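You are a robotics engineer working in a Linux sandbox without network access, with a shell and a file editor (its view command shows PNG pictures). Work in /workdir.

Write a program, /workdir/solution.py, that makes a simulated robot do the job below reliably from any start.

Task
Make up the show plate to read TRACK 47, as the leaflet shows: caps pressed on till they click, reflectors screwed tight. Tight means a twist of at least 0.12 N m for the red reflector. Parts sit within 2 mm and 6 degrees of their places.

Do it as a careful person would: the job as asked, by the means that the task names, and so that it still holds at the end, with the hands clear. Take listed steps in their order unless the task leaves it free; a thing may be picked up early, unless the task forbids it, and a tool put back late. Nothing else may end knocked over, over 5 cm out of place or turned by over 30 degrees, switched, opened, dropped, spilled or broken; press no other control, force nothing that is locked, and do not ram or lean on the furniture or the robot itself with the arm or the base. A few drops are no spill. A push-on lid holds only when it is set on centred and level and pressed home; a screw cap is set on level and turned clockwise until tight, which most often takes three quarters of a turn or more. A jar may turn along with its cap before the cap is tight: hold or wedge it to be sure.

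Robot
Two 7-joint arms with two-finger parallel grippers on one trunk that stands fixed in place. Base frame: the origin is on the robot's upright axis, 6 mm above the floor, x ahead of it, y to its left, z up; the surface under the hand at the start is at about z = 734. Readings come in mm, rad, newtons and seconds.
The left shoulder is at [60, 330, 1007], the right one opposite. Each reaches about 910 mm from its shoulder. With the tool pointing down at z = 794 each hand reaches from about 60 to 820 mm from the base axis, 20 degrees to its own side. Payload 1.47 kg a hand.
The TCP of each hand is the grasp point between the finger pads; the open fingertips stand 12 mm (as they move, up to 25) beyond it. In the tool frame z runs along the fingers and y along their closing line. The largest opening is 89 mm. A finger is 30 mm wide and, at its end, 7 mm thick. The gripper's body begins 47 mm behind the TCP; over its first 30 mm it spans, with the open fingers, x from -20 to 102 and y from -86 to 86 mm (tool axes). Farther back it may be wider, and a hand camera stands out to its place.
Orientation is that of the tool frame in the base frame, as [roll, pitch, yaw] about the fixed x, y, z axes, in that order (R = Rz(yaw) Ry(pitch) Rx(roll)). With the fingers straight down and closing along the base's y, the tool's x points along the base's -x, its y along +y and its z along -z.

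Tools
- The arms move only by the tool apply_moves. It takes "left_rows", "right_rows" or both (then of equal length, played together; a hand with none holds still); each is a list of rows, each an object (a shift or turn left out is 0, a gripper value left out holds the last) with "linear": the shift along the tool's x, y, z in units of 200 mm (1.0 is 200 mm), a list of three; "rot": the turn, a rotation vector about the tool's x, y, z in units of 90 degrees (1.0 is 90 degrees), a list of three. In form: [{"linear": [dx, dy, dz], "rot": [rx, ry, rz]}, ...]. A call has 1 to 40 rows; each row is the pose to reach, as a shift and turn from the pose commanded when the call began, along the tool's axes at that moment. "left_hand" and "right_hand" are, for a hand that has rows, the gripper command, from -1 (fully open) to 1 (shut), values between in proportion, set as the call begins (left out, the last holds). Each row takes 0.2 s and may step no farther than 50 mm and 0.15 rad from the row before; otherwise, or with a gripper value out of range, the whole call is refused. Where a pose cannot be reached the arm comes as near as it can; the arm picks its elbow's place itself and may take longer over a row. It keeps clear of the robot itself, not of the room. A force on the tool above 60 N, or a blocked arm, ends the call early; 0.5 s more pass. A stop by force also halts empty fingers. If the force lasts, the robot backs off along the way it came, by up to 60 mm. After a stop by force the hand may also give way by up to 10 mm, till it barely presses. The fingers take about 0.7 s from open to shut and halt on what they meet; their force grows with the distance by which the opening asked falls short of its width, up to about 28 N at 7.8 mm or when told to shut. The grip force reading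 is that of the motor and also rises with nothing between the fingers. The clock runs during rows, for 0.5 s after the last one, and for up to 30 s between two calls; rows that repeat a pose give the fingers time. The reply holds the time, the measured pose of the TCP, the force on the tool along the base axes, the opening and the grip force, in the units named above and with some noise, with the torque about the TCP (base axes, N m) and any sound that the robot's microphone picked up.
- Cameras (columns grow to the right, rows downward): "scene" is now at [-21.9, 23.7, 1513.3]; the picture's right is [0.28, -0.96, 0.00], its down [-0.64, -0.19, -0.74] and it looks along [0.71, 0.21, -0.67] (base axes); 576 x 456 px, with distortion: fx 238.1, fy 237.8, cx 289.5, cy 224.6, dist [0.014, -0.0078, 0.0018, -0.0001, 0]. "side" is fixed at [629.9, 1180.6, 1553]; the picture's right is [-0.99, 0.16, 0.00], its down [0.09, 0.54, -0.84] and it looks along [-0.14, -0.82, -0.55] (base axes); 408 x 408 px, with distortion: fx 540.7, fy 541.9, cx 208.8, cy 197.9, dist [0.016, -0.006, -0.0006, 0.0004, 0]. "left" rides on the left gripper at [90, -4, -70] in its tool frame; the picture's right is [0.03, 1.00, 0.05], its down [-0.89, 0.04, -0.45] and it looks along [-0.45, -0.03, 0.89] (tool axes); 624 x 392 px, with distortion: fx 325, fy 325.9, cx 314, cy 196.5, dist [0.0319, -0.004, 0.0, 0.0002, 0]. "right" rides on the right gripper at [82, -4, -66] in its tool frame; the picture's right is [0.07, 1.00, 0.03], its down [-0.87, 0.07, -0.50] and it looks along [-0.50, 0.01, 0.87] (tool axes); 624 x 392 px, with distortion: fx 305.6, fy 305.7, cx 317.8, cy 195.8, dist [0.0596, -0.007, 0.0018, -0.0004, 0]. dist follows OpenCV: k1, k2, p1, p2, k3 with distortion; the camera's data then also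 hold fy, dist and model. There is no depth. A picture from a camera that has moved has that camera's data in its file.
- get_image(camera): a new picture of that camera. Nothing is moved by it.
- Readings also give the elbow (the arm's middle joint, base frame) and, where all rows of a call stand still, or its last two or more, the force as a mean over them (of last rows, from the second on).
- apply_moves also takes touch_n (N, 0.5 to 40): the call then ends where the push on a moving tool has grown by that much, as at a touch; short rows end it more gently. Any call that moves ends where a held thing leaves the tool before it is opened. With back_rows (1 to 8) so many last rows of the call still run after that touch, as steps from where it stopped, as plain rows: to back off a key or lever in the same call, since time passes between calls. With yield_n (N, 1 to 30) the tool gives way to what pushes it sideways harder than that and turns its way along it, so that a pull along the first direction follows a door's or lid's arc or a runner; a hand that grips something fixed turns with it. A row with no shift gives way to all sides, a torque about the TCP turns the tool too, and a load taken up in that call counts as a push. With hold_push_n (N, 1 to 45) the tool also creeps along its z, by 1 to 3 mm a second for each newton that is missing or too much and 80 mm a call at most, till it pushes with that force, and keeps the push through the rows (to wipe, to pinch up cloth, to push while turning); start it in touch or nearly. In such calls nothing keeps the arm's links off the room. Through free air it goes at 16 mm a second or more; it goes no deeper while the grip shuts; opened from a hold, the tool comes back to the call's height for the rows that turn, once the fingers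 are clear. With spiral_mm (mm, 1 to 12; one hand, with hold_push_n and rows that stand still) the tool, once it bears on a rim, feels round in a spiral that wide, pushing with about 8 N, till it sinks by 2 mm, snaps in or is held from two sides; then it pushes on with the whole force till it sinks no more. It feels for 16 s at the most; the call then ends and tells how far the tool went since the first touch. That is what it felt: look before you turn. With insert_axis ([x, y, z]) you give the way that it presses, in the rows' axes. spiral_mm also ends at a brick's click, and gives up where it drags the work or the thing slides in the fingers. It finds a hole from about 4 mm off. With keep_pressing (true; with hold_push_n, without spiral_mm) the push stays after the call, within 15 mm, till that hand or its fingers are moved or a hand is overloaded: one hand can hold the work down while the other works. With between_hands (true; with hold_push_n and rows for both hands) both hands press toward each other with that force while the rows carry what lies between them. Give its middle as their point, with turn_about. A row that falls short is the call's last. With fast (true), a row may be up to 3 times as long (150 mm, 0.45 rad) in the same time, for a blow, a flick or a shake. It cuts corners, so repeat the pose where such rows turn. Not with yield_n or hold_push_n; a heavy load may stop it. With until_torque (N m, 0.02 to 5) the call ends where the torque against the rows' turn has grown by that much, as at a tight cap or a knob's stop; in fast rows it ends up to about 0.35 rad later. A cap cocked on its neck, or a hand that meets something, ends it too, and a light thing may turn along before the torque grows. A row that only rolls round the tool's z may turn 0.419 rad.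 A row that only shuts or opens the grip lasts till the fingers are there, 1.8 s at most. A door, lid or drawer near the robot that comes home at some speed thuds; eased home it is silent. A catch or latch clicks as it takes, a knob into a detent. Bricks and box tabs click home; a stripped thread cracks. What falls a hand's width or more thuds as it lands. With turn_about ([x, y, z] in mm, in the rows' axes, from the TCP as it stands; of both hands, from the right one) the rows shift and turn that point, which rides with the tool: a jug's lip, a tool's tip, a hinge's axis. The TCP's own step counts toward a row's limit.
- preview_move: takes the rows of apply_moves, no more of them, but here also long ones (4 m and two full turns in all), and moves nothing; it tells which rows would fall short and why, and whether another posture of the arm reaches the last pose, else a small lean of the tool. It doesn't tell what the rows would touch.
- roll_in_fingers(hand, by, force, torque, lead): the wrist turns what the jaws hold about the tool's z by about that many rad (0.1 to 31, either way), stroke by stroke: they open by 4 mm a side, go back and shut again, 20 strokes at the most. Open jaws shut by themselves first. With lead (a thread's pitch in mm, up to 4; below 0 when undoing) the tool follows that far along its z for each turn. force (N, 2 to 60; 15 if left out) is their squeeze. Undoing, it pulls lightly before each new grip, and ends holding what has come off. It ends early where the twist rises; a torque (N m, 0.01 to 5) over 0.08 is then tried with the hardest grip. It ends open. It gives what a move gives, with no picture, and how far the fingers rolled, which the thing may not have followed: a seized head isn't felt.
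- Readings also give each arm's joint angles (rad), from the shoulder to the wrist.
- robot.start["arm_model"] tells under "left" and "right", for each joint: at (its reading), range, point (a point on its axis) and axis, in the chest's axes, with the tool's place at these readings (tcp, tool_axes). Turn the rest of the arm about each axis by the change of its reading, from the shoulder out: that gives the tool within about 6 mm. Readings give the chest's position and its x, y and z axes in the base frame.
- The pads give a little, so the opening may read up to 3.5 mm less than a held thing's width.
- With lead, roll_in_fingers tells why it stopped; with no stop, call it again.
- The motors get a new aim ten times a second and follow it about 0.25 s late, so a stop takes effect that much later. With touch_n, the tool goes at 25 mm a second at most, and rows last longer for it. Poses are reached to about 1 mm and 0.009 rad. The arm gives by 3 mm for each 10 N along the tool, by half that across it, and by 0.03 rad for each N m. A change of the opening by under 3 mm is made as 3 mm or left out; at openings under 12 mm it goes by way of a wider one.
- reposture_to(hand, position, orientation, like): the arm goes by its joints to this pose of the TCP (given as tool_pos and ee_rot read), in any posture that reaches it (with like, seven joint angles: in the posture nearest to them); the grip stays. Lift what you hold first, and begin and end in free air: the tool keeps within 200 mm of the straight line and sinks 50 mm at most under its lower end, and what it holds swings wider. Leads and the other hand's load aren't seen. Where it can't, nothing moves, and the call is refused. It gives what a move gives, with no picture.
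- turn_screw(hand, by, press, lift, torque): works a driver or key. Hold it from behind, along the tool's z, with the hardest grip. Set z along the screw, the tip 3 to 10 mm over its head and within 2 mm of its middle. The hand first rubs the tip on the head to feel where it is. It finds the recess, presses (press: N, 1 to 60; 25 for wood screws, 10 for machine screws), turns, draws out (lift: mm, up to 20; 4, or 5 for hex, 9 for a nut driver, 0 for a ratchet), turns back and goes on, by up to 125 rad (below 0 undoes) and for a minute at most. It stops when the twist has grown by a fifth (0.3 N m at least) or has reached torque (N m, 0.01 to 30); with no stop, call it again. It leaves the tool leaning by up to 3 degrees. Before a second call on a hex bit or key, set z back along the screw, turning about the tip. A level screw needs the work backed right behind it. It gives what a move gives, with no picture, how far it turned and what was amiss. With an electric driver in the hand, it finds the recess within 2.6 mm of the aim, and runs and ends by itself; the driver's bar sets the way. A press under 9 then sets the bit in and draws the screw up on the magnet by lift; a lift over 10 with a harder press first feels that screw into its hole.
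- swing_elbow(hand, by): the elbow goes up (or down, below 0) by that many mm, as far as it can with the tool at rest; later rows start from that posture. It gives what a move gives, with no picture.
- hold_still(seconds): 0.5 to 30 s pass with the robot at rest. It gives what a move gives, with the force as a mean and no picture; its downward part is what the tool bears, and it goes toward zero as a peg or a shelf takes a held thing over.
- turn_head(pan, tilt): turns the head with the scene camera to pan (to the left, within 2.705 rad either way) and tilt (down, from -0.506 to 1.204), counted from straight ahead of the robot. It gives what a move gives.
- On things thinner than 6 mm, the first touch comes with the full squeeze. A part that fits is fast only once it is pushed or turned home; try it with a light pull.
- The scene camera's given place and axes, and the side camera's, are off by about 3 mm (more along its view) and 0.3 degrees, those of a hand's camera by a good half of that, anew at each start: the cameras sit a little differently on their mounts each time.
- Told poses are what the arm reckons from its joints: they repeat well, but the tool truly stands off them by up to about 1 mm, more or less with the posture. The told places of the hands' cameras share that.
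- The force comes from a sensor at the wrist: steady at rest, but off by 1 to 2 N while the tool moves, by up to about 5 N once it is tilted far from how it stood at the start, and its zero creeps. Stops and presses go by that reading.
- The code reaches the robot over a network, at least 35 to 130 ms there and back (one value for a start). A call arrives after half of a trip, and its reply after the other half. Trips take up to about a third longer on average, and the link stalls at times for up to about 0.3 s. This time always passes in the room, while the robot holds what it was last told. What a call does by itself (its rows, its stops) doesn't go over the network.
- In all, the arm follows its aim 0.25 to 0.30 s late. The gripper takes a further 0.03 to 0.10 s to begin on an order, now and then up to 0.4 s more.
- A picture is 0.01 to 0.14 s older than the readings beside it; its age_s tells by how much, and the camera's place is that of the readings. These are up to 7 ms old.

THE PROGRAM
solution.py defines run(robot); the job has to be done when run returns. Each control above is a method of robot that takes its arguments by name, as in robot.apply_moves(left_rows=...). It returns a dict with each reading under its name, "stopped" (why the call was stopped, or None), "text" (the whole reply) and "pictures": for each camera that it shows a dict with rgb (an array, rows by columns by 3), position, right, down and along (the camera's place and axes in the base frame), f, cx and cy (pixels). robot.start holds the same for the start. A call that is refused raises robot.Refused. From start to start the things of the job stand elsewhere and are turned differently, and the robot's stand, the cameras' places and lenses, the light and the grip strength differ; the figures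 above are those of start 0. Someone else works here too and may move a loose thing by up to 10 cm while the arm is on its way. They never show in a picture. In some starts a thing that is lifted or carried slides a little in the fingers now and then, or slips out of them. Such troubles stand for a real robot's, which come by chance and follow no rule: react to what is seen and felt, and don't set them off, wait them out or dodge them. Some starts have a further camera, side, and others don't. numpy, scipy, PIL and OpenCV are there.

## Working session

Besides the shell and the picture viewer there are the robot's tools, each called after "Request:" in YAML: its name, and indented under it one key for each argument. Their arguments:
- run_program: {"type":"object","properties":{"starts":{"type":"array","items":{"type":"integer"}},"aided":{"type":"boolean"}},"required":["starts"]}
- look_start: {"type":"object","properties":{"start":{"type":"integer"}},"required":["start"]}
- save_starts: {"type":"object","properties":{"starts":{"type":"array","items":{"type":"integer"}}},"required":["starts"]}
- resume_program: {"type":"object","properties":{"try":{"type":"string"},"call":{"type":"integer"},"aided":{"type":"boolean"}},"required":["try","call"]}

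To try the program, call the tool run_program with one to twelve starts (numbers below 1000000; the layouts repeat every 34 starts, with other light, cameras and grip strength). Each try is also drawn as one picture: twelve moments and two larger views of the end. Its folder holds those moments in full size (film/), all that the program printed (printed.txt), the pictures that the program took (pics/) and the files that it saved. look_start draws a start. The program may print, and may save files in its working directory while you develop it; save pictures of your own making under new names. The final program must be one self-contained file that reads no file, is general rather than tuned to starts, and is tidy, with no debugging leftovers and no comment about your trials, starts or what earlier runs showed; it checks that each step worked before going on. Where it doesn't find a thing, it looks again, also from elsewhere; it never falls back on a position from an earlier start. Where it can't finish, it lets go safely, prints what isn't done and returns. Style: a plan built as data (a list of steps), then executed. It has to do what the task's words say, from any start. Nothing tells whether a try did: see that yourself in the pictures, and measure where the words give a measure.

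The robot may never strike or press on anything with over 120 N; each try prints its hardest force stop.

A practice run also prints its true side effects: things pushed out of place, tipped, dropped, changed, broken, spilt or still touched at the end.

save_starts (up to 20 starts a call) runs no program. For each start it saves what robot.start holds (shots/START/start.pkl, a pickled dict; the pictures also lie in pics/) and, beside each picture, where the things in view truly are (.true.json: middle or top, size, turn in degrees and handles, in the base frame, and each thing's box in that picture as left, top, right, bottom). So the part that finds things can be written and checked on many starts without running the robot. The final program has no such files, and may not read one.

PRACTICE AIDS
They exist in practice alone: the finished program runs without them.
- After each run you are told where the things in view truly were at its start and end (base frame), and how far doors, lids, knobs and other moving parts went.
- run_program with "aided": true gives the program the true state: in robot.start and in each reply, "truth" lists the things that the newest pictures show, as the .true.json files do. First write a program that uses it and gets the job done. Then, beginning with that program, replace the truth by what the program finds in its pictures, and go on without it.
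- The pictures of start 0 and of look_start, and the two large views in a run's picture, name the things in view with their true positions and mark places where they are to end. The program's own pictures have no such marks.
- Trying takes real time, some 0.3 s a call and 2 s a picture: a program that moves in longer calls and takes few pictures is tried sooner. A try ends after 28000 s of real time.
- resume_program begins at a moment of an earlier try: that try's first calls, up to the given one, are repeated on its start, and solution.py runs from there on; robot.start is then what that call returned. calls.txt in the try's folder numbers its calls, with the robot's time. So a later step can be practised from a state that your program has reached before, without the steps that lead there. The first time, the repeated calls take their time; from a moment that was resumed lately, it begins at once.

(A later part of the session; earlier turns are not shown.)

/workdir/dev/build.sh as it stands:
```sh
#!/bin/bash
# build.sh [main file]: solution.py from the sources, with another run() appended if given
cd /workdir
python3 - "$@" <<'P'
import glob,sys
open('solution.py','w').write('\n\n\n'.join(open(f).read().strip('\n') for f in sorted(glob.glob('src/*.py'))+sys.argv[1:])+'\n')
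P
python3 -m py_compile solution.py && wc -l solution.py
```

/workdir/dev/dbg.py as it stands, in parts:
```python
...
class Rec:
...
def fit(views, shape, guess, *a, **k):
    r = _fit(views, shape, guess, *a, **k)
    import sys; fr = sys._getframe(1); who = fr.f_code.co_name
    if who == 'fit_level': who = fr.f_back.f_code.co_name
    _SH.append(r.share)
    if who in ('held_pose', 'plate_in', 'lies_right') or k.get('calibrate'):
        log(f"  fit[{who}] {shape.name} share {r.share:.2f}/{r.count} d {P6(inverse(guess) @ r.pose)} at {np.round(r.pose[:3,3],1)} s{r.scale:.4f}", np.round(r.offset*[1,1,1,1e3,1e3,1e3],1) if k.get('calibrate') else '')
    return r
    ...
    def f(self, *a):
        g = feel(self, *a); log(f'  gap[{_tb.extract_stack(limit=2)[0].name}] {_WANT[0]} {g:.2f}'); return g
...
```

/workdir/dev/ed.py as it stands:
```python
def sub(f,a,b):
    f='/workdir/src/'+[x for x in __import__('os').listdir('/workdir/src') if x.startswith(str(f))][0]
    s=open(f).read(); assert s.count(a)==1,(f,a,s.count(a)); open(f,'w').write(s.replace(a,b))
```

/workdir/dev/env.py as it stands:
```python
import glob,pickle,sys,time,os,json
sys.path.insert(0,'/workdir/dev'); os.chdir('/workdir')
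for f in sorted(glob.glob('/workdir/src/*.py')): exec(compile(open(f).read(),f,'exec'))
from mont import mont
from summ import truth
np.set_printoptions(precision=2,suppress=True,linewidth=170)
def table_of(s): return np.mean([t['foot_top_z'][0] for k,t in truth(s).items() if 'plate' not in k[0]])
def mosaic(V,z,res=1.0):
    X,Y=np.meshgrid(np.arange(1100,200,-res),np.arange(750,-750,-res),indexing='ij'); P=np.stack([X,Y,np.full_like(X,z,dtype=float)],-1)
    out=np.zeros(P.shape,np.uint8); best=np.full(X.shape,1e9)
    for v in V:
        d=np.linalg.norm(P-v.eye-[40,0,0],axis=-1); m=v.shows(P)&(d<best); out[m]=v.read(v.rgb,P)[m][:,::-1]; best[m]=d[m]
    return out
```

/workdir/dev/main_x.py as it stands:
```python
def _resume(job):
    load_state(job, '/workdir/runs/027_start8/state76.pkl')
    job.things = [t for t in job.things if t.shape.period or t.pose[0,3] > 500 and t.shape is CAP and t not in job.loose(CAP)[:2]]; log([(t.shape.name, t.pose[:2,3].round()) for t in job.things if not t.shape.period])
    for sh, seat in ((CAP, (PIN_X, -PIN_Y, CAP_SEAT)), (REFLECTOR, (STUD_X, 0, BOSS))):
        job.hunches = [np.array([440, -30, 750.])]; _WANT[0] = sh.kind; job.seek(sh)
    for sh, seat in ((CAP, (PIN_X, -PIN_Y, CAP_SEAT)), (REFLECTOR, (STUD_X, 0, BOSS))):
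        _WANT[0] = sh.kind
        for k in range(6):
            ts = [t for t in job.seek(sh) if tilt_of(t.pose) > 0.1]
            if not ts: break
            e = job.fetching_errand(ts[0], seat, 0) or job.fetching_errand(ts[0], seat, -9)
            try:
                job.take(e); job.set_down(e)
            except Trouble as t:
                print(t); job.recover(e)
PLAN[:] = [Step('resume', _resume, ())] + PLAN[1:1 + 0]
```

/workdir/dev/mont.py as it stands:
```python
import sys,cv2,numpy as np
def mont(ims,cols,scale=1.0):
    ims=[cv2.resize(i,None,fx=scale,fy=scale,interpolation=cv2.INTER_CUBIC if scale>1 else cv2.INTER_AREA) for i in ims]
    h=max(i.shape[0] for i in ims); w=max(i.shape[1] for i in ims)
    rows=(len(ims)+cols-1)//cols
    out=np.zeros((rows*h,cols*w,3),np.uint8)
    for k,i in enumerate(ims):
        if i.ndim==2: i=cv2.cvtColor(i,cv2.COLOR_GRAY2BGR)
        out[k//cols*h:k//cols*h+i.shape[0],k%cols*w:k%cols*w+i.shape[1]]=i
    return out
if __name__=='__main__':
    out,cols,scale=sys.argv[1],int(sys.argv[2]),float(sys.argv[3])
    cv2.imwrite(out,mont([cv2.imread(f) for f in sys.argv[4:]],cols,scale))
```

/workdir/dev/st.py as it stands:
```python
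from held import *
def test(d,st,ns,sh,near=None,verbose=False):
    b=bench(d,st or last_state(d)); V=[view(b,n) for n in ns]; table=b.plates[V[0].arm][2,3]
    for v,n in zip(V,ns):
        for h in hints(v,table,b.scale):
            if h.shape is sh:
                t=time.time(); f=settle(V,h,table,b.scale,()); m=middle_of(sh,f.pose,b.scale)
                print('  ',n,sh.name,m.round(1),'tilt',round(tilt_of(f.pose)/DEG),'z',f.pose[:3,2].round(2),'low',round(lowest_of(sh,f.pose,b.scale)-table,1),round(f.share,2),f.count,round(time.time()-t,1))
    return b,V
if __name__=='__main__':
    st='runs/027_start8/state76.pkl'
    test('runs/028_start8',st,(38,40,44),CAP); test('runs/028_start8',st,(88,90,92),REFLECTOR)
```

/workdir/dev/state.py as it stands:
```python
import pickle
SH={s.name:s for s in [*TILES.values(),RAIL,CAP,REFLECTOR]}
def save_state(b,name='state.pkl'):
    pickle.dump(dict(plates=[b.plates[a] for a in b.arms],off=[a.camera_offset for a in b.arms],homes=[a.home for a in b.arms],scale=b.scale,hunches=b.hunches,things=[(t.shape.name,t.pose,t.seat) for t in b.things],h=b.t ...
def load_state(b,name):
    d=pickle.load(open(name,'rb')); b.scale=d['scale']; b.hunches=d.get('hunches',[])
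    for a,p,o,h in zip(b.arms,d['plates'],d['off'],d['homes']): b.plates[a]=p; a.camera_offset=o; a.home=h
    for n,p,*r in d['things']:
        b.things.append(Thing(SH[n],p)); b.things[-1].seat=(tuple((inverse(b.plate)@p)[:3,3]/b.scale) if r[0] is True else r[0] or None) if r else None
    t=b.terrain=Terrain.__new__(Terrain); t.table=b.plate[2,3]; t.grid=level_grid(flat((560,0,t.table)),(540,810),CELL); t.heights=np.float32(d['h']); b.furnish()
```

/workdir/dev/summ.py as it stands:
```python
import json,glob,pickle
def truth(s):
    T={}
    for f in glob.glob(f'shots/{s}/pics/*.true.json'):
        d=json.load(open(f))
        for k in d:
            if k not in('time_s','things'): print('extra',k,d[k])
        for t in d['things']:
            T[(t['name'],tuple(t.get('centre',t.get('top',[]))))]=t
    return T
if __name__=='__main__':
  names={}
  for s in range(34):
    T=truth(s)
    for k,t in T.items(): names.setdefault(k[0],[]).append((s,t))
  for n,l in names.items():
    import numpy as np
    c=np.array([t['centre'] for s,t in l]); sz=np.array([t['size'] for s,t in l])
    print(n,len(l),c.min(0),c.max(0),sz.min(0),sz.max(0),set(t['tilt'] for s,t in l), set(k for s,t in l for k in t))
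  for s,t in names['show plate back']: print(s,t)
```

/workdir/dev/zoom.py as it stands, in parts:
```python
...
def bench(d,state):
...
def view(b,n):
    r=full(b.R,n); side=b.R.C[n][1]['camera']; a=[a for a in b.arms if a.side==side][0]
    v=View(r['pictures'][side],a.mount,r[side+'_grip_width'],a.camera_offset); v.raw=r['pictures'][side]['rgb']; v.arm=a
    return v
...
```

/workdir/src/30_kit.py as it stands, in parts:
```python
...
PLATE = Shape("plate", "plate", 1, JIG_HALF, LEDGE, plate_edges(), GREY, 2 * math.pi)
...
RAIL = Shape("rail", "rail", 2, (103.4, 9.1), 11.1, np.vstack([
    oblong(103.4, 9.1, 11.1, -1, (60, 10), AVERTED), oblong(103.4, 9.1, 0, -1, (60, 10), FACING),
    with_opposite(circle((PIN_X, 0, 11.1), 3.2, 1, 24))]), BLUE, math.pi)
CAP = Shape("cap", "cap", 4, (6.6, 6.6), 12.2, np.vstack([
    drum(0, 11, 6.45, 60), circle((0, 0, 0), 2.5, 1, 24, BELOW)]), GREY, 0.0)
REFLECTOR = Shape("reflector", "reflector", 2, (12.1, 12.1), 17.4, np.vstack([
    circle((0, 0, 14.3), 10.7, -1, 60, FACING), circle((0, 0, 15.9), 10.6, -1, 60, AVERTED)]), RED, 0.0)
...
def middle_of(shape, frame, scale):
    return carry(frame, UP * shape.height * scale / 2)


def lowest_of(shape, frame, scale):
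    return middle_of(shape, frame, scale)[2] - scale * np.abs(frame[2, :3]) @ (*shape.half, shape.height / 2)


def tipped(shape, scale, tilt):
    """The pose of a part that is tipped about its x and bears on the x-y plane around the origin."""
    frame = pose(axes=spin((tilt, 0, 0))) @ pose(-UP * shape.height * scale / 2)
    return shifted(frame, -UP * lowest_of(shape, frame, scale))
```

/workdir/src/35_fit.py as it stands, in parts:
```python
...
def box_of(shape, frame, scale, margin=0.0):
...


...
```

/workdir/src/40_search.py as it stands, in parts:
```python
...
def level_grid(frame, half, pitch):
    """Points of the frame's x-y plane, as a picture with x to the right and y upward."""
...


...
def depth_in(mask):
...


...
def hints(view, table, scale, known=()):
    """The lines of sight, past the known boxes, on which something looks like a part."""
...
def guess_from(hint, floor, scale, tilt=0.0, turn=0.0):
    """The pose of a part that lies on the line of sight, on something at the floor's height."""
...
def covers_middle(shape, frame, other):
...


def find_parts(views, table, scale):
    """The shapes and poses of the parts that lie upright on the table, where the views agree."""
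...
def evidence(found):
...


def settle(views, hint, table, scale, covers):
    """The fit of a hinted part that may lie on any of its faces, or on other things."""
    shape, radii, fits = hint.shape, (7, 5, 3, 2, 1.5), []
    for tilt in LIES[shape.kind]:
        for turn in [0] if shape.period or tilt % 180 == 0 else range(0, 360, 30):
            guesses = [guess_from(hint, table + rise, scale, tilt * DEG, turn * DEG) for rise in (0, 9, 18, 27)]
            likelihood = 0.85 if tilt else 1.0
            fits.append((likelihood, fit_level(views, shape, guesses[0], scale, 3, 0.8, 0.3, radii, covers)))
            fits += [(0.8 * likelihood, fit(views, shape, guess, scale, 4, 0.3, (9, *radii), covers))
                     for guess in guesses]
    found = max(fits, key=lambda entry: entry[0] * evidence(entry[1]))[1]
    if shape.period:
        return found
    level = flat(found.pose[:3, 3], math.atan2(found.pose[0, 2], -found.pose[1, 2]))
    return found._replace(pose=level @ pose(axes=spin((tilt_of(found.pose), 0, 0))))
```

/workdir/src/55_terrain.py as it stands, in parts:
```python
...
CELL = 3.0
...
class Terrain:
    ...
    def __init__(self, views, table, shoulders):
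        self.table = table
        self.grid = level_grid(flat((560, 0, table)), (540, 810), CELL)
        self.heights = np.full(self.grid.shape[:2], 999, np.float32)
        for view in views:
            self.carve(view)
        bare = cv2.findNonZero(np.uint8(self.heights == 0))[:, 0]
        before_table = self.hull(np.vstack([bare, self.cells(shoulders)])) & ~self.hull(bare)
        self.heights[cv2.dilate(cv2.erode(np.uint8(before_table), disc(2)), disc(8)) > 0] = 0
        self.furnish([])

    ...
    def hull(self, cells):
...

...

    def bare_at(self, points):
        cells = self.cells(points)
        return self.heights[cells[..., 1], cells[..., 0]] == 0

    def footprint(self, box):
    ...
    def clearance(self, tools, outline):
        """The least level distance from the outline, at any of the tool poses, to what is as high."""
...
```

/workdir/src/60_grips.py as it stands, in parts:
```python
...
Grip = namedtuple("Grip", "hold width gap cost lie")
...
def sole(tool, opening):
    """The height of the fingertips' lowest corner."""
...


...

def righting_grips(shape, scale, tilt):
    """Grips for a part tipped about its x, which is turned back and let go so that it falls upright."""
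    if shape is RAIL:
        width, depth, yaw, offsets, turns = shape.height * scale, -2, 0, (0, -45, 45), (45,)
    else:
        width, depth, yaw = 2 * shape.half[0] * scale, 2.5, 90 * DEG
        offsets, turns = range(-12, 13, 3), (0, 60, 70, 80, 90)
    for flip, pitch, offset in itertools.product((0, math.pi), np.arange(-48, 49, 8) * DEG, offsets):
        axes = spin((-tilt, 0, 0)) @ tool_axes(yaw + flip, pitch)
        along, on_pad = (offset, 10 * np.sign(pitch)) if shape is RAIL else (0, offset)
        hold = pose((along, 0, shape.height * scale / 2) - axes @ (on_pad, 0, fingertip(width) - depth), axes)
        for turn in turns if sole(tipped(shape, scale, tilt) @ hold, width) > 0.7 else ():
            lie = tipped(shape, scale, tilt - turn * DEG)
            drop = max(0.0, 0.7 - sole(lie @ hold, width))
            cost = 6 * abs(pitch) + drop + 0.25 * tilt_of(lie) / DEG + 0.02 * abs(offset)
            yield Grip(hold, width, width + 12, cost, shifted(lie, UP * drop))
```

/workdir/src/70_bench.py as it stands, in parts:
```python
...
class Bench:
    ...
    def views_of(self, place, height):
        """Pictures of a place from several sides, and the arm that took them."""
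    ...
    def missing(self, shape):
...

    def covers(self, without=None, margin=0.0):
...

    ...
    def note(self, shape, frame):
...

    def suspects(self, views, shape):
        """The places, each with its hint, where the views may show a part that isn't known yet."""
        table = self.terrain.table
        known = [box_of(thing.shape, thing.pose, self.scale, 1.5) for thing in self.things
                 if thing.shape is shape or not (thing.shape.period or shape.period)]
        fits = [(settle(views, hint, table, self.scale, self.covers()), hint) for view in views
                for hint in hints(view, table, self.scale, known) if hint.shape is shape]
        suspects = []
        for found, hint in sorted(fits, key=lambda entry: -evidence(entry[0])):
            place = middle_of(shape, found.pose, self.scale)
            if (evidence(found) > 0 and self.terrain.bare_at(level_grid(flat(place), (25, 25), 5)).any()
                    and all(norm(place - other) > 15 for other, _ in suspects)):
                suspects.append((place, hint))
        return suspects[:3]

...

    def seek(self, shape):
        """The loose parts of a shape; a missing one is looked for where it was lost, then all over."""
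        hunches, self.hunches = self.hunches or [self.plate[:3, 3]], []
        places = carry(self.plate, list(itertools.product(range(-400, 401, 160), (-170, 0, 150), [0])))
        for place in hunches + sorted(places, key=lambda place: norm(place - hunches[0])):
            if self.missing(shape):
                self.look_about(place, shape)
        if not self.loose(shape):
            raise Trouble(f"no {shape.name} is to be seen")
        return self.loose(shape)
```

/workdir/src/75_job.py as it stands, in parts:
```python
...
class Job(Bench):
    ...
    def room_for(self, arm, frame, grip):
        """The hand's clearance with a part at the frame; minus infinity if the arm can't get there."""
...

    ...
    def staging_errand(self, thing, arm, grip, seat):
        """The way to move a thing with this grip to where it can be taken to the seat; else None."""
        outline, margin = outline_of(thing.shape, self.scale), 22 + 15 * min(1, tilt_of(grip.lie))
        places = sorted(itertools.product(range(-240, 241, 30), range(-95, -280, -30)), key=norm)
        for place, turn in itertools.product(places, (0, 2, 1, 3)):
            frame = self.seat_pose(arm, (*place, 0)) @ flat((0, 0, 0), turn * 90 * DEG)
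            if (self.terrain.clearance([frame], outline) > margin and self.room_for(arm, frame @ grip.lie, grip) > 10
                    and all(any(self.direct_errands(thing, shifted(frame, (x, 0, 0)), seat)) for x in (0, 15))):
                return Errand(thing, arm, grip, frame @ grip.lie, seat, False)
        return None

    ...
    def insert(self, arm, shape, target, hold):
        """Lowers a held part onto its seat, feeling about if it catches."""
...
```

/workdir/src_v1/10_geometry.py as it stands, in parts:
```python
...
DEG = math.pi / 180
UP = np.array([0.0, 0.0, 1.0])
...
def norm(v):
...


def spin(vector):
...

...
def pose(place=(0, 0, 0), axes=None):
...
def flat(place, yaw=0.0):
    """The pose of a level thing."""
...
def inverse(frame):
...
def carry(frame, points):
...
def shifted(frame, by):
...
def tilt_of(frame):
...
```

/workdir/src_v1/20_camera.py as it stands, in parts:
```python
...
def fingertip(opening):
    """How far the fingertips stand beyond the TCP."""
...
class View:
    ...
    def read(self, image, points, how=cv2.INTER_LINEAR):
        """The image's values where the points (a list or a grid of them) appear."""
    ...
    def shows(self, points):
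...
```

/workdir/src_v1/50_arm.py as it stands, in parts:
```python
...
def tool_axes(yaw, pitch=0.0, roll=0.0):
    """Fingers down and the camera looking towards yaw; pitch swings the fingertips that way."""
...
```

View /workdir/dev/m1.png

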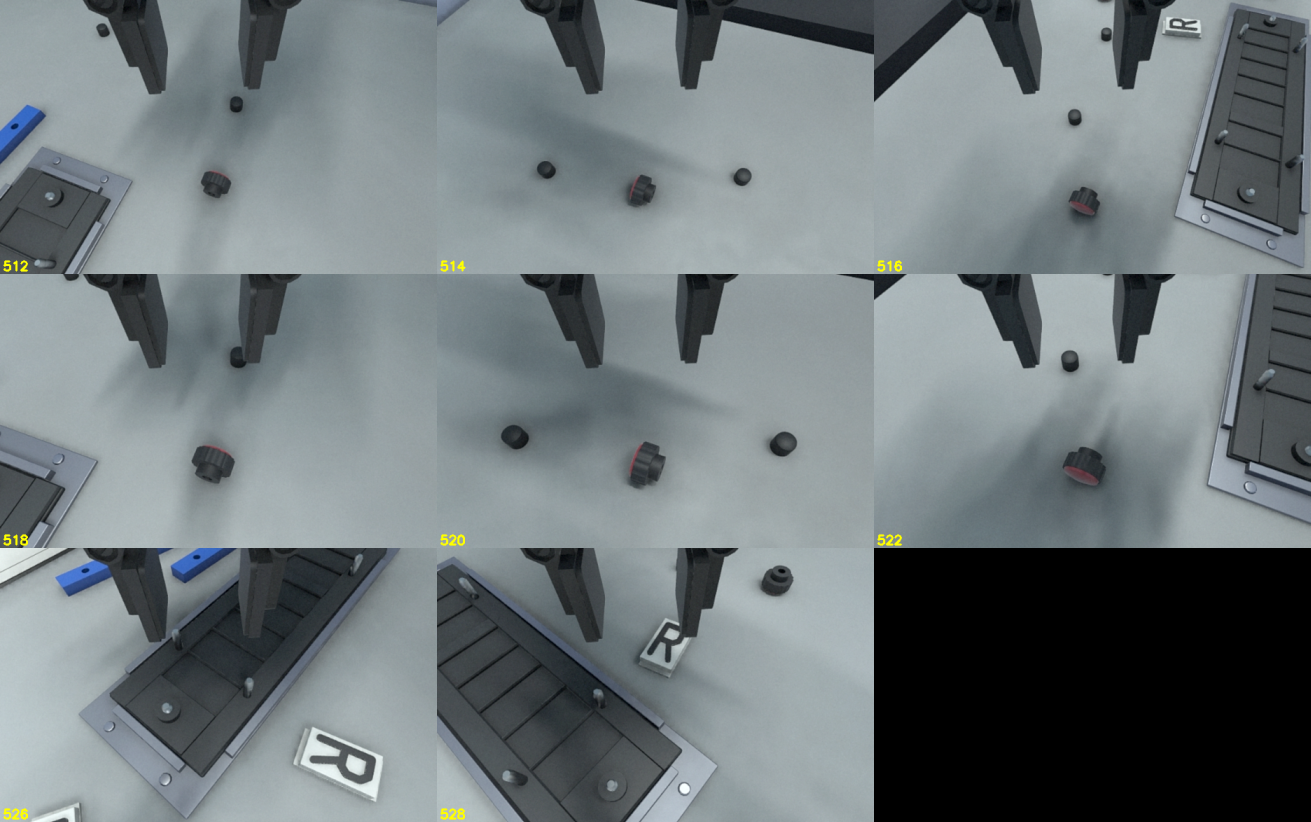

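```bash
cd /workdir && cat > dev/t8.py <<'E'
from st import *
import env
b=bench('runs/031_start8','runs/027_start8/state76.pkl')
ns=sorted(n for n in b.R.files if n>2)
for first,sh,at in ((512,REFLECTOR,(455,-163)),(156,REFLECTOR,(367,115)),(117,CAP,(398,37))):
    i=ns.index(first); V=[view(b,n) for n in ns[i:i+6]]; table=b.plates[V[0].arm][2,3]; print(ns[i:i+6],[v.arm.side[0] for v in V])
    for v in V[:3]:
        for h in hints(v,table,b.scale):
            if h.shape is sh and norm(guess_from(h,table,b.scale)[:2,3]-at)<20:
                out=[]
                for W in (V[:3],V[3:],V):
                    t=time.time(); f=settle(W,h,table,b.scale,()); out.append(f'{middle_of(sh,f.pose,b.scale).round(1)} z{f.pose[:3,2].round(1)} {f.share:.2f}/{f.count} {time.time()-t:.1f}s')
                print('  ',' | '.join(out))
E
python3 dev/t8.py
```

```text
[512, 514, 516, 518, 520, 522] ['r', 'r', 'r', 'r', 'r', 'r']
   [ 454.6 -162.7  759. ] z[-0. -1.  0.] 0.78/300 1.9s | [ 454.6 -162.9  758.9] z[-0. -1.  0.] 0.77/301 1.9s | [ 454.6 -162.8  758.9] z[-0. -1.  0.] 0.76/601 3.8s
   [ 454.6 -162.7  759. ] z[-0. -1.  0.] 0.78/300 1.9s | [ 454.6 -162.9  758.9] z[-0. -1.  0.] 0.77/301 1.8s | [ 454.6 -162.8  758.9] z[-0. -1.  0.] 0.77/601 3.9s
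   [ 454.6 -162.7  759. ] z[-0. -1. -0.] 0.79/300 1.8s | [ 454.6 -166.1  759. ] z[0. 1. 0.] 0.56/275 1.9s | [ 454.6 -166.   759. ] z[0. 1. 0.] 0.60/551 3.8s
[156, 158, 160, 162, 164, 168] ['l', 'l', 'l', 'l', 'l', 'l']
   [367.  115.6 756.3] z[ 0. -0. -1.] 0.60/329 1.8s | [366.  114.6 754.6] z[0.6 0.4 0.7] 0.37/250 1.8s | [367.  115.4 756.5] z[-0. -0. -1.] 0.50/659 3.7s
   [367.  115.6 756.3] z[ 0. -0. -1.] 0.59/329 1.8s | [366.8 115.2 756.4] z[-0.  0. -1.] 0.38/330 1.8s | [367.  115.4 756.5] z[-0. -0. -1.] 0.49/660 3.6s
   [367.  115.6 756.3] z[ 0. -0. -1.] 0.59/329 1.7s | [366.  116.  754.2] z[ 0.6 -0.4  0.7] 0.42/249 1.7s | [367.  115.4 756.6] z[-0. -0. -1.] 0.50/659 3.5s
[117, 119, 121, 123, 125, 127] ['l', 'l', 'l', 'l', 'l', 'l']
   [397.9  37.4 752.6] z[0. 0. 1.] 0.94/228 0.9s | [398.   37.3 753.7] z[0. 0. 1.] 0.72/228 1.0s | [398.   37.3 753.2] z[0. 0. 1.] 0.84/456 1.9s
   [397.9  37.4 752.6] z[0. 0. 1.] 0.94/228 1.0s | [398.   37.3 753.7] z[0. 0. 1.] 0.72/228 1.0s | [398.   37.3 753.2] z[0. 0. 1.] 0.84/456 2.0s
   [397.9  37.4 752.6] z[0. 0. 1.] 0.95/228 1.0s | [398.   37.3 753.7] z[0. 0. 1.] 0.72/228 1.0s | [398.   37.3 753.2] z[0. 0. 1.] 0.84/456 2.0s
```

```bash
cd /workdir && python3 - <<'E'
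import sys,re; sys.path.insert(0,'dev')
from ed import sub
s=open('src/70_bench.py').read(); a=s.index('    def suspects('); b=s.index('    def seek(')
s=s[:a]+'''    def is_new(self, shape, frame):
        """Whether a part at the frame would be on or near the bare table, and none of the known ones."""
        place = middle_of(shape, frame, self.scale)
        return (lowest_of(shape, frame, self.scale) > self.terrain.table - 6
                and self.terrain.bare_at(level_grid(flat(place), (25, 25), 5)).any()
                and all(norm(middle_of(thing.shape, thing.pose, self.scale) - place) > 9 for thing in self.things))

    def look_about(self, place, shape):
        """Notes the upright parts around a place, and missing ones of a shape however they lie."""
        arm, views = self.views_of(place, 150)
        table = self.plates[arm][2, 3]
        for other, frame in find_parts(views, table, self.scale):
            if other is not shape and not covers_middle(PLATE, self.plate, frame):
                self.things = [thing for thing in self.things if not covers_middle(other, frame, thing.pose)]
                self.note(other, frame)
        known = [box_of(shape, thing.pose, self.scale, 1.5) for thing in self.things if thing.shape is shape]
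        fits = [settle(views, hint, table, self.scale, self.covers()) for view in views
                for hint in hints(view, table, self.scale, known) if hint.shape is shape]
        for found in sorted(fits, key=evidence, reverse=True):
            frame = self.plate @ inverse(self.plates[arm]) @ found.pose
            if (self.missing(shape) and evidence(found) > 30 and self.is_new(shape, frame)
                    and sum(view.shows([frame[:3, 3]])[0] for view in views) > 1):
                self.note(shape, frame)

'''+s[b:]
open('src/70_bench.py','w').write(s)
s=open('src/60_grips.py').read(); s=s[:s.index('def righting_grips(')]+'''def righting_grips(shape, scale, tilt):
    """Grips that turn back a part tipped about its x, so that it falls upright or at least on its side."""
    if shape is RAIL:
        width, depth, yaw, offsets, rests = shape.height * scale, -1.5, 0, (0, -45, 45), (45,)
    else:
        width, depth, yaw = 2 * shape.half[0] * scale, 2.5, 90 * DEG
        offsets, rests = range(-12, 13, 3), (0, 10, 20, 30, 90, 100, 180)
    for flip, pitch, offset, rest in itertools.product((0, math.pi), np.arange(-48, 49, 8) * DEG, offsets, rests):
        axes = spin((-tilt, 0, 0)) @ tool_axes(yaw + flip, pitch)
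        along, on_pad = (offset, 10 * np.sign(pitch)) if shape is RAIL else (0, offset)
        hold = pose((along, 0, shape.height * scale / 2) - axes @ (on_pad, 0, fingertip(width) - depth), axes)
        lie = tipped(shape, scale, rest * DEG)
        if sole(tipped(shape, scale, tilt) @ hold, width) > 0.7 and (lie @ hold)[2, 2] < -0.42:
            drop = max(0.0, 0.7 - sole(lie @ hold, width))
            yield Grip(hold, width, width + 12, 6 * abs(pitch) + drop + 0.25 * rest + 0.02 * abs(offset),
                       shifted(lie, UP * drop))
'''
open('src/60_grips.py','w').write(s)
E
sed -i 's/range(6)/range(8)/' dev/main_x.py; dev/build.sh dev/state.py dev/dbg.py dev/main_x.py; grep -B12 "gap.set_down. reflector 5.03" runs/031_start8/log.txt | cut -c1-170
```

```text
1759 solution.py
  gap[touch_table] reflector 0.06
   #490 pic
     true red reflector [451.0, -129.0, 756.0] yaw -142.0 tilt 180 in tool [-7.6 -0.  22.7]
  sight1 reflector 0.58 [0.05 2.3  0.16] [0. 0. 0.] at [ 453.9 -128.6  766. ]
   #491 1897.3 apply r 2  [466.0, -125.9, 776.4] F[0.5, 0.9, -0.3] Tz0.02 w35.5 q3=-219.1 
   #492 1899.2 apply r 3 {'right_hand': 0.56} [466.3, -125.6, 777.5] F[0.0, 0.7, 2.3] Tz0.02 w23.6 q3=-219.1 
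   #493 1900.5 apply r 4  [472.4, -123.9, 801.2] F[0.4, 0.9, -0.7] Tz0.02 w23.6 q3=-224.9 
   #494 1901.7 repos r 0  [472.6, -123.6, 801.7] F[0.7, 0.7, -0.7] Tz0.01 w23.6 q3=-246.1 
   #495 1906.9 apply r 23  [453.9, -87.9, 804.4] F[2.8, 1.3, -1.3] Tz-0.4 w23.6 q3=-86.0 
   #496 1910.1 apply r 13 {'touch_n': 2.5} [453.3, -147.5, 781.0] F[2.3, 0.7, -1.7] Tz-0.34 w23.6 q3=-97.1 
   #497 1911.5 apply r 11 {'touch_n': 2.5} [453.3, -147.3, 780.5] F[2.0, 0.9, -1.1] Tz-0.31 w23.6 q3=-97.1 row 4: touch
   #498 1912.5 apply r 2  [453.4, -147.2, 780.4] F[1.3, 1.1, 3.6] Tz-0.36 w23.6 q3=-96.1 
  gap[set_down] reflector 5.03
```

Request:
resume_program:
  try: "028_start8"
  call: 168
  aided: true

```text
start 8: the program ran to its end; ended at 935 s after 234 calls; force stops 0; side effects: none; picture: runs/032_start8/film.png
truly, at the start (base frame, mm): letter t tile middle [569.0, 216.0, 753.0], turned -123.0 degrees; letter r tile middle [481.0, 84.0, 753.0], turned 103.0 degrees; letter a tile middle [706.0, 294.0, 753.0], turned 84.0 degrees; letter c tile middle [668.0, 377.0, 753.0], turned 31.0 degrees; letter k tile middle [424.0, 327.0, 753.0], turned -83.0 degrees; figure four tile middle [544.0, 424.0, 753.0], turned -54.0 degrees; figure seven tile middle [812.0, 302.0, 753.0], turned 45.0 degrees; clamp rail middle [661.0, -78.0, 753.0], turned -95.0 degrees; clamp rail middle [716.0, -2.0, 753.0], turned -103.0 degrees; black push cap middle [480.0, -72.0, 754.0], turned 107.0 degrees; black push cap middle [447.0, -20.0, 754.0], turned -146.0 degrees; black push cap middle [656.0, -306.0, 754.0], turned 27.0 degrees; black push cap middle [465.0, -251.0, 754.0], turned -133.0 degrees; red reflector middle [527.0, -189.0, 756.0], turned -95.0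 degrees; red reflector middle [565.0, -336.0, 756.0], turned 48.0 degrees; figure one tile middle [523.0, 319.0, 753.0], turned -147.0 degrees
truly, at the end (base frame, mm): letter t tile middle [569.0, 216.0, 753.0], turned -123.0 degrees; letter r tile middle [481.0, 84.0, 753.0], turned 103.0 degrees; letter a tile middle [706.0, 294.0, 753.0], turned 84.0 degrees; letter c tile middle [668.0, 377.0, 753.0], turned 31.0 degrees; letter k tile middle [424.0, 327.0, 753.0], turned -83.0 degrees; figure four tile middle [544.0, 424.0, 753.0], turned -54.0 degrees; figure seven tile middle [812.0, 302.0, 753.0], turned 45.0 degrees; clamp rail middle [661.0, -78.0, 753.0], turned -95.0 degrees; clamp rail middle [716.0, -2.0, 753.0], turned -103.0 degrees; black push cap middle [412.0, -88.0, 754.0], turned 108.0 degrees; black push cap middle [399.0, 34.0, 754.0], turned 28.0 degrees; black push cap middle [656.0, -306.0, 754.0], turned 27.0 degrees; black push cap middle [465.0, -251.0, 754.0], turned -133.0 degrees; red reflector middle [454.0, -162.0, 756.0], turned 60.0 degrees; red reflector middle [370.0, 96.0, 756.0], turned 44.0 degrees; figure one tile middle [523.0, 319.0, 753.0], turned -147.0 degrees
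the part slipped from the left hand
Done: the plate reads TRACK 47.
```

```bash
cd /workdir && dev/T 032_start8 refl; W=130 dev/E 032_start8 | grep -v "touch_table\|settle" | head -70
```

```text
#1 (425, -58, 756) 180; #1 (451, -129, 756) 180; #73 (345, -16, 760) 90; #106 (455, -162, 760) 90; #130 (414, -8, 756) 180; #164 (454, -162, 756) 0; #189 (343, -18, 760) 90; #229 (370, 96, 756) 0; 
[('cap', array([656., -307.]))]
 >look_about [440. -30. 750.]
 = found [('cap', '[412.21 -88. 747.55] [0. 0. -180.]'), ('cap', '[487.45 8.12 754.71] [90. -0. -88.5]'), ('cap', '[465.51 -251.19
 >look_about [440. -30. 750.]
 = found [('reflector', '[450.92 -129.7 764.53] [180. -0. 0.]'), ('reflector', '[425.31 -57.64 764.49] [180. -0. 0.]')]
 = take cap left STAGE [487.45 8.12 754.71] [90. -0. -88.5] grip [-90. -90. -180.] [-0. 22. 15.] -> [398.15 36.65 751.45] [29.9 0.
 sight9 cap 1.00 [-0.33 -0. -0.32] [0. 1.3 0.] at [487.8 8.5 754.8]
 sight1 cap 0.58 [0.3 0.04 -1.02] [0. 0.3 0.] at [488.8 8.2 754.6]
 gap[set_down] cap -1.53
 >look_about [398. 37. 751.]
 = found [('cap', '[398.76 34.19 746.86] [0. 0. 180.]')]
 = take reflector right STAGE [450.92 -129.7 764.53] [180. -0. 0.] grip [-90. -16. -180.] [-0. 9. -12.] -> [339.34 -9.59 762.34] [
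 sight9 reflector 0.75 [-0.45 1.24 -0.02] [0. 0. 0.] at [450.5 -130.9 764.9]
 sight1 reflector 0.71 [-0.16 0.4 0.08] [0. 0. 0.] at [450.3 -131.3 765.]
 gap[set_down] reflector 1.21
 >look_about [339. -10. 762.]
 = found [('reflector', '[345.12 -7.91 759.46] [90. -0. -0.1]')]
 = take reflector right STAGE [425.31 -57.64 764.49] [180. -0. 0.] grip [-90. -16. -180.] [-0. 9. -12.] -> [453.22 -156.24 762.17]
 sight9 reflector 0.74 [-0.52 0.77 -0.01] [0. 0. 0.] at [424.8 -58.4 764.9]
 sight1 reflector 0.72 [0.09 0.78 0.05] [0. 0. 0.] at [424.9 -59.2 764.9]
 gap[set_down] reflector 1.07
 >look_about [453. -156. 762.]
 = found [('reflector', '[455.28 -153.65 759.33] [90.9 -0. 0.1]')]
 = take reflector left STAGE [345.12 -7.91 759.46] [90. -0. -0.1] grip [90. -74. -0.] [-0. 20. 20.] -> [370. 96.53 750.32] [9.9 0.
 sight9 reflector 0.61 [0.14 -0.04 -0.77] [0. -0.9 0.] at [345.3 -7.1 760.1]
 sight1 reflector 0.52 [-0.1 0.01 -0.48] [-0. 0.4 0.] at [345.2 -6.7 759.8]
!! TROUBLE the part slipped from the left hand
 >look_about [345. -7. 760.]
 = found [('reflector', '[414.37 -7.39 765.74] [177.8 -0. -140.5]')]
 = take reflector right STAGE [455.28 -153.65 759.33] [90.9 -0. 0.1] grip [90. -75. 0.] [-0. 19. 23.] -> [453.12 -163.04 749.76] [
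 sight9 reflector 0.65 [-0.39 -0.03 1.05] [-0. 0.1 -0.] at [454.9 -154.7 760.]
 sight1 reflector 0.51 [0.1 -0.07 0.12] [-0. -0.4 -0.] at [455. -154.8 760.1]
 gap[set_down] reflector 0.62
 >look_about [453. -163. 750.]
 = found [('reflector', '[453.97 -162.48 747.5] [3. -0. -144.]')]
 = take reflector right STAGE [414.37 -7.39 765.74] [177.8 -0. -140.5] grip [-90. -18. 180.] [-0. 10. -12.] -> [347.5 -17.99 762.3
 sight9 reflector 0.72 [0.64 0.88 0.01] [0. 0. 0.] at [413.3 -7.1 765.4]
 sight1 reflector 0.73 [-0.02 0.49 0.04] [0. 0. 0.] at [413. -6.7 765.3]
 gap[set_down] reflector -0.66
 >look_about [348. -18. 762.]
 = found [('reflector', '[350.88 -18.17 759.17] [90. -0. -91.]')]
 = take reflector left STAGE [350.88 -18.17 759.17] [90. -0. -91.] grip [90. -74. -0.] [-0. 20. 20.] -> [370. 96.53 750.32] [9.9 0
 sight9 reflector 0.60 [-0.42 0.03 0.19] [0. 0.6 0.] at [350.7 -17.7 760.2]
 sight1 reflector 0.51 [0.26 0.05 -0.96] [0. -0. 0.] at [351.7 -18. 759.6]
 gap[set_down] reflector -1.06
 >look_about [370. 97. 750.]
 = found [('reflector', '[369.92 96.89 747.99] [0. 0. 180.]')]
```

```bash
cd /workdir && python3 - <<'E'
import sys,re; sys.path.insert(0,'dev')
from ed import sub
sub(40,'''            fits += [(0.8 * likelihood, fit(views, shape, guess, scale, 4, 0.3, (9, *radii), covers))
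                     for guess in guesses]
''','''            for guess in guesses:
                propped = fit(views, shape, guess, scale, 4, 0.3, (9, *radii), covers)
                raised = (middle_of(shape, propped.pose, scale) - middle_of(shape, guesses[0], scale))[2]
                if abs(raised) > 1.8 or abs(tilt_of(propped.pose) / DEG - tilt) > 5:
                    fits.append((0.8 * likelihood, propped))
''')
sub(55,'''        before_table = self.hull(''','''        self.inland = depth_in(self.hull(bare)) * CELL
        before_table = self.hull(''')
sub(55,'''    def bare_at(self, points):
        cells = self.cells(points)
        return self.heights[cells[..., 1], cells[..., 0]] == 0
''','''    def at(self, chart, points):
        cells = self.cells(points)
        return chart[cells[..., 1], cells[..., 0]]

    def bare_at(self, points):
        return self.at(self.heights, points) == 0

    def well_inside(self, points):
        """Whether the points keep well away from the table's edges."""
        return self.at(self.inland, points).min() > 50
''')
sub(75,'''            if (self.terrain.clearance([frame], outline) > margin and self.room_for(arm, frame @ grip.lie, grip) > 10
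''','''            if (self.terrain.well_inside(carry(frame, outline[:, :3]))
                    and self.terrain.clearance([frame], outline) > margin
                    and self.room_for(arm, frame @ grip.lie, grip) > 10
''')
s=open('dev/state.py').read()
s=s.replace("h=b.terrain.heights.astype(np.float16)","h=b.terrain.heights.astype(np.float16),inland=np.uint8(b.terrain.inland.clip(0,255))").replace("t.heights=np.float32(d['h']);","t.heights=np.float32(d['h']); t.inland=d.get('inland',t.heights*0+999);")
open('dev/state.py','w').write(s)
E
dev/build.sh dev/state.py dev/dbg.py; cp -r src src_v2
```

```text
1754 solution.py
```

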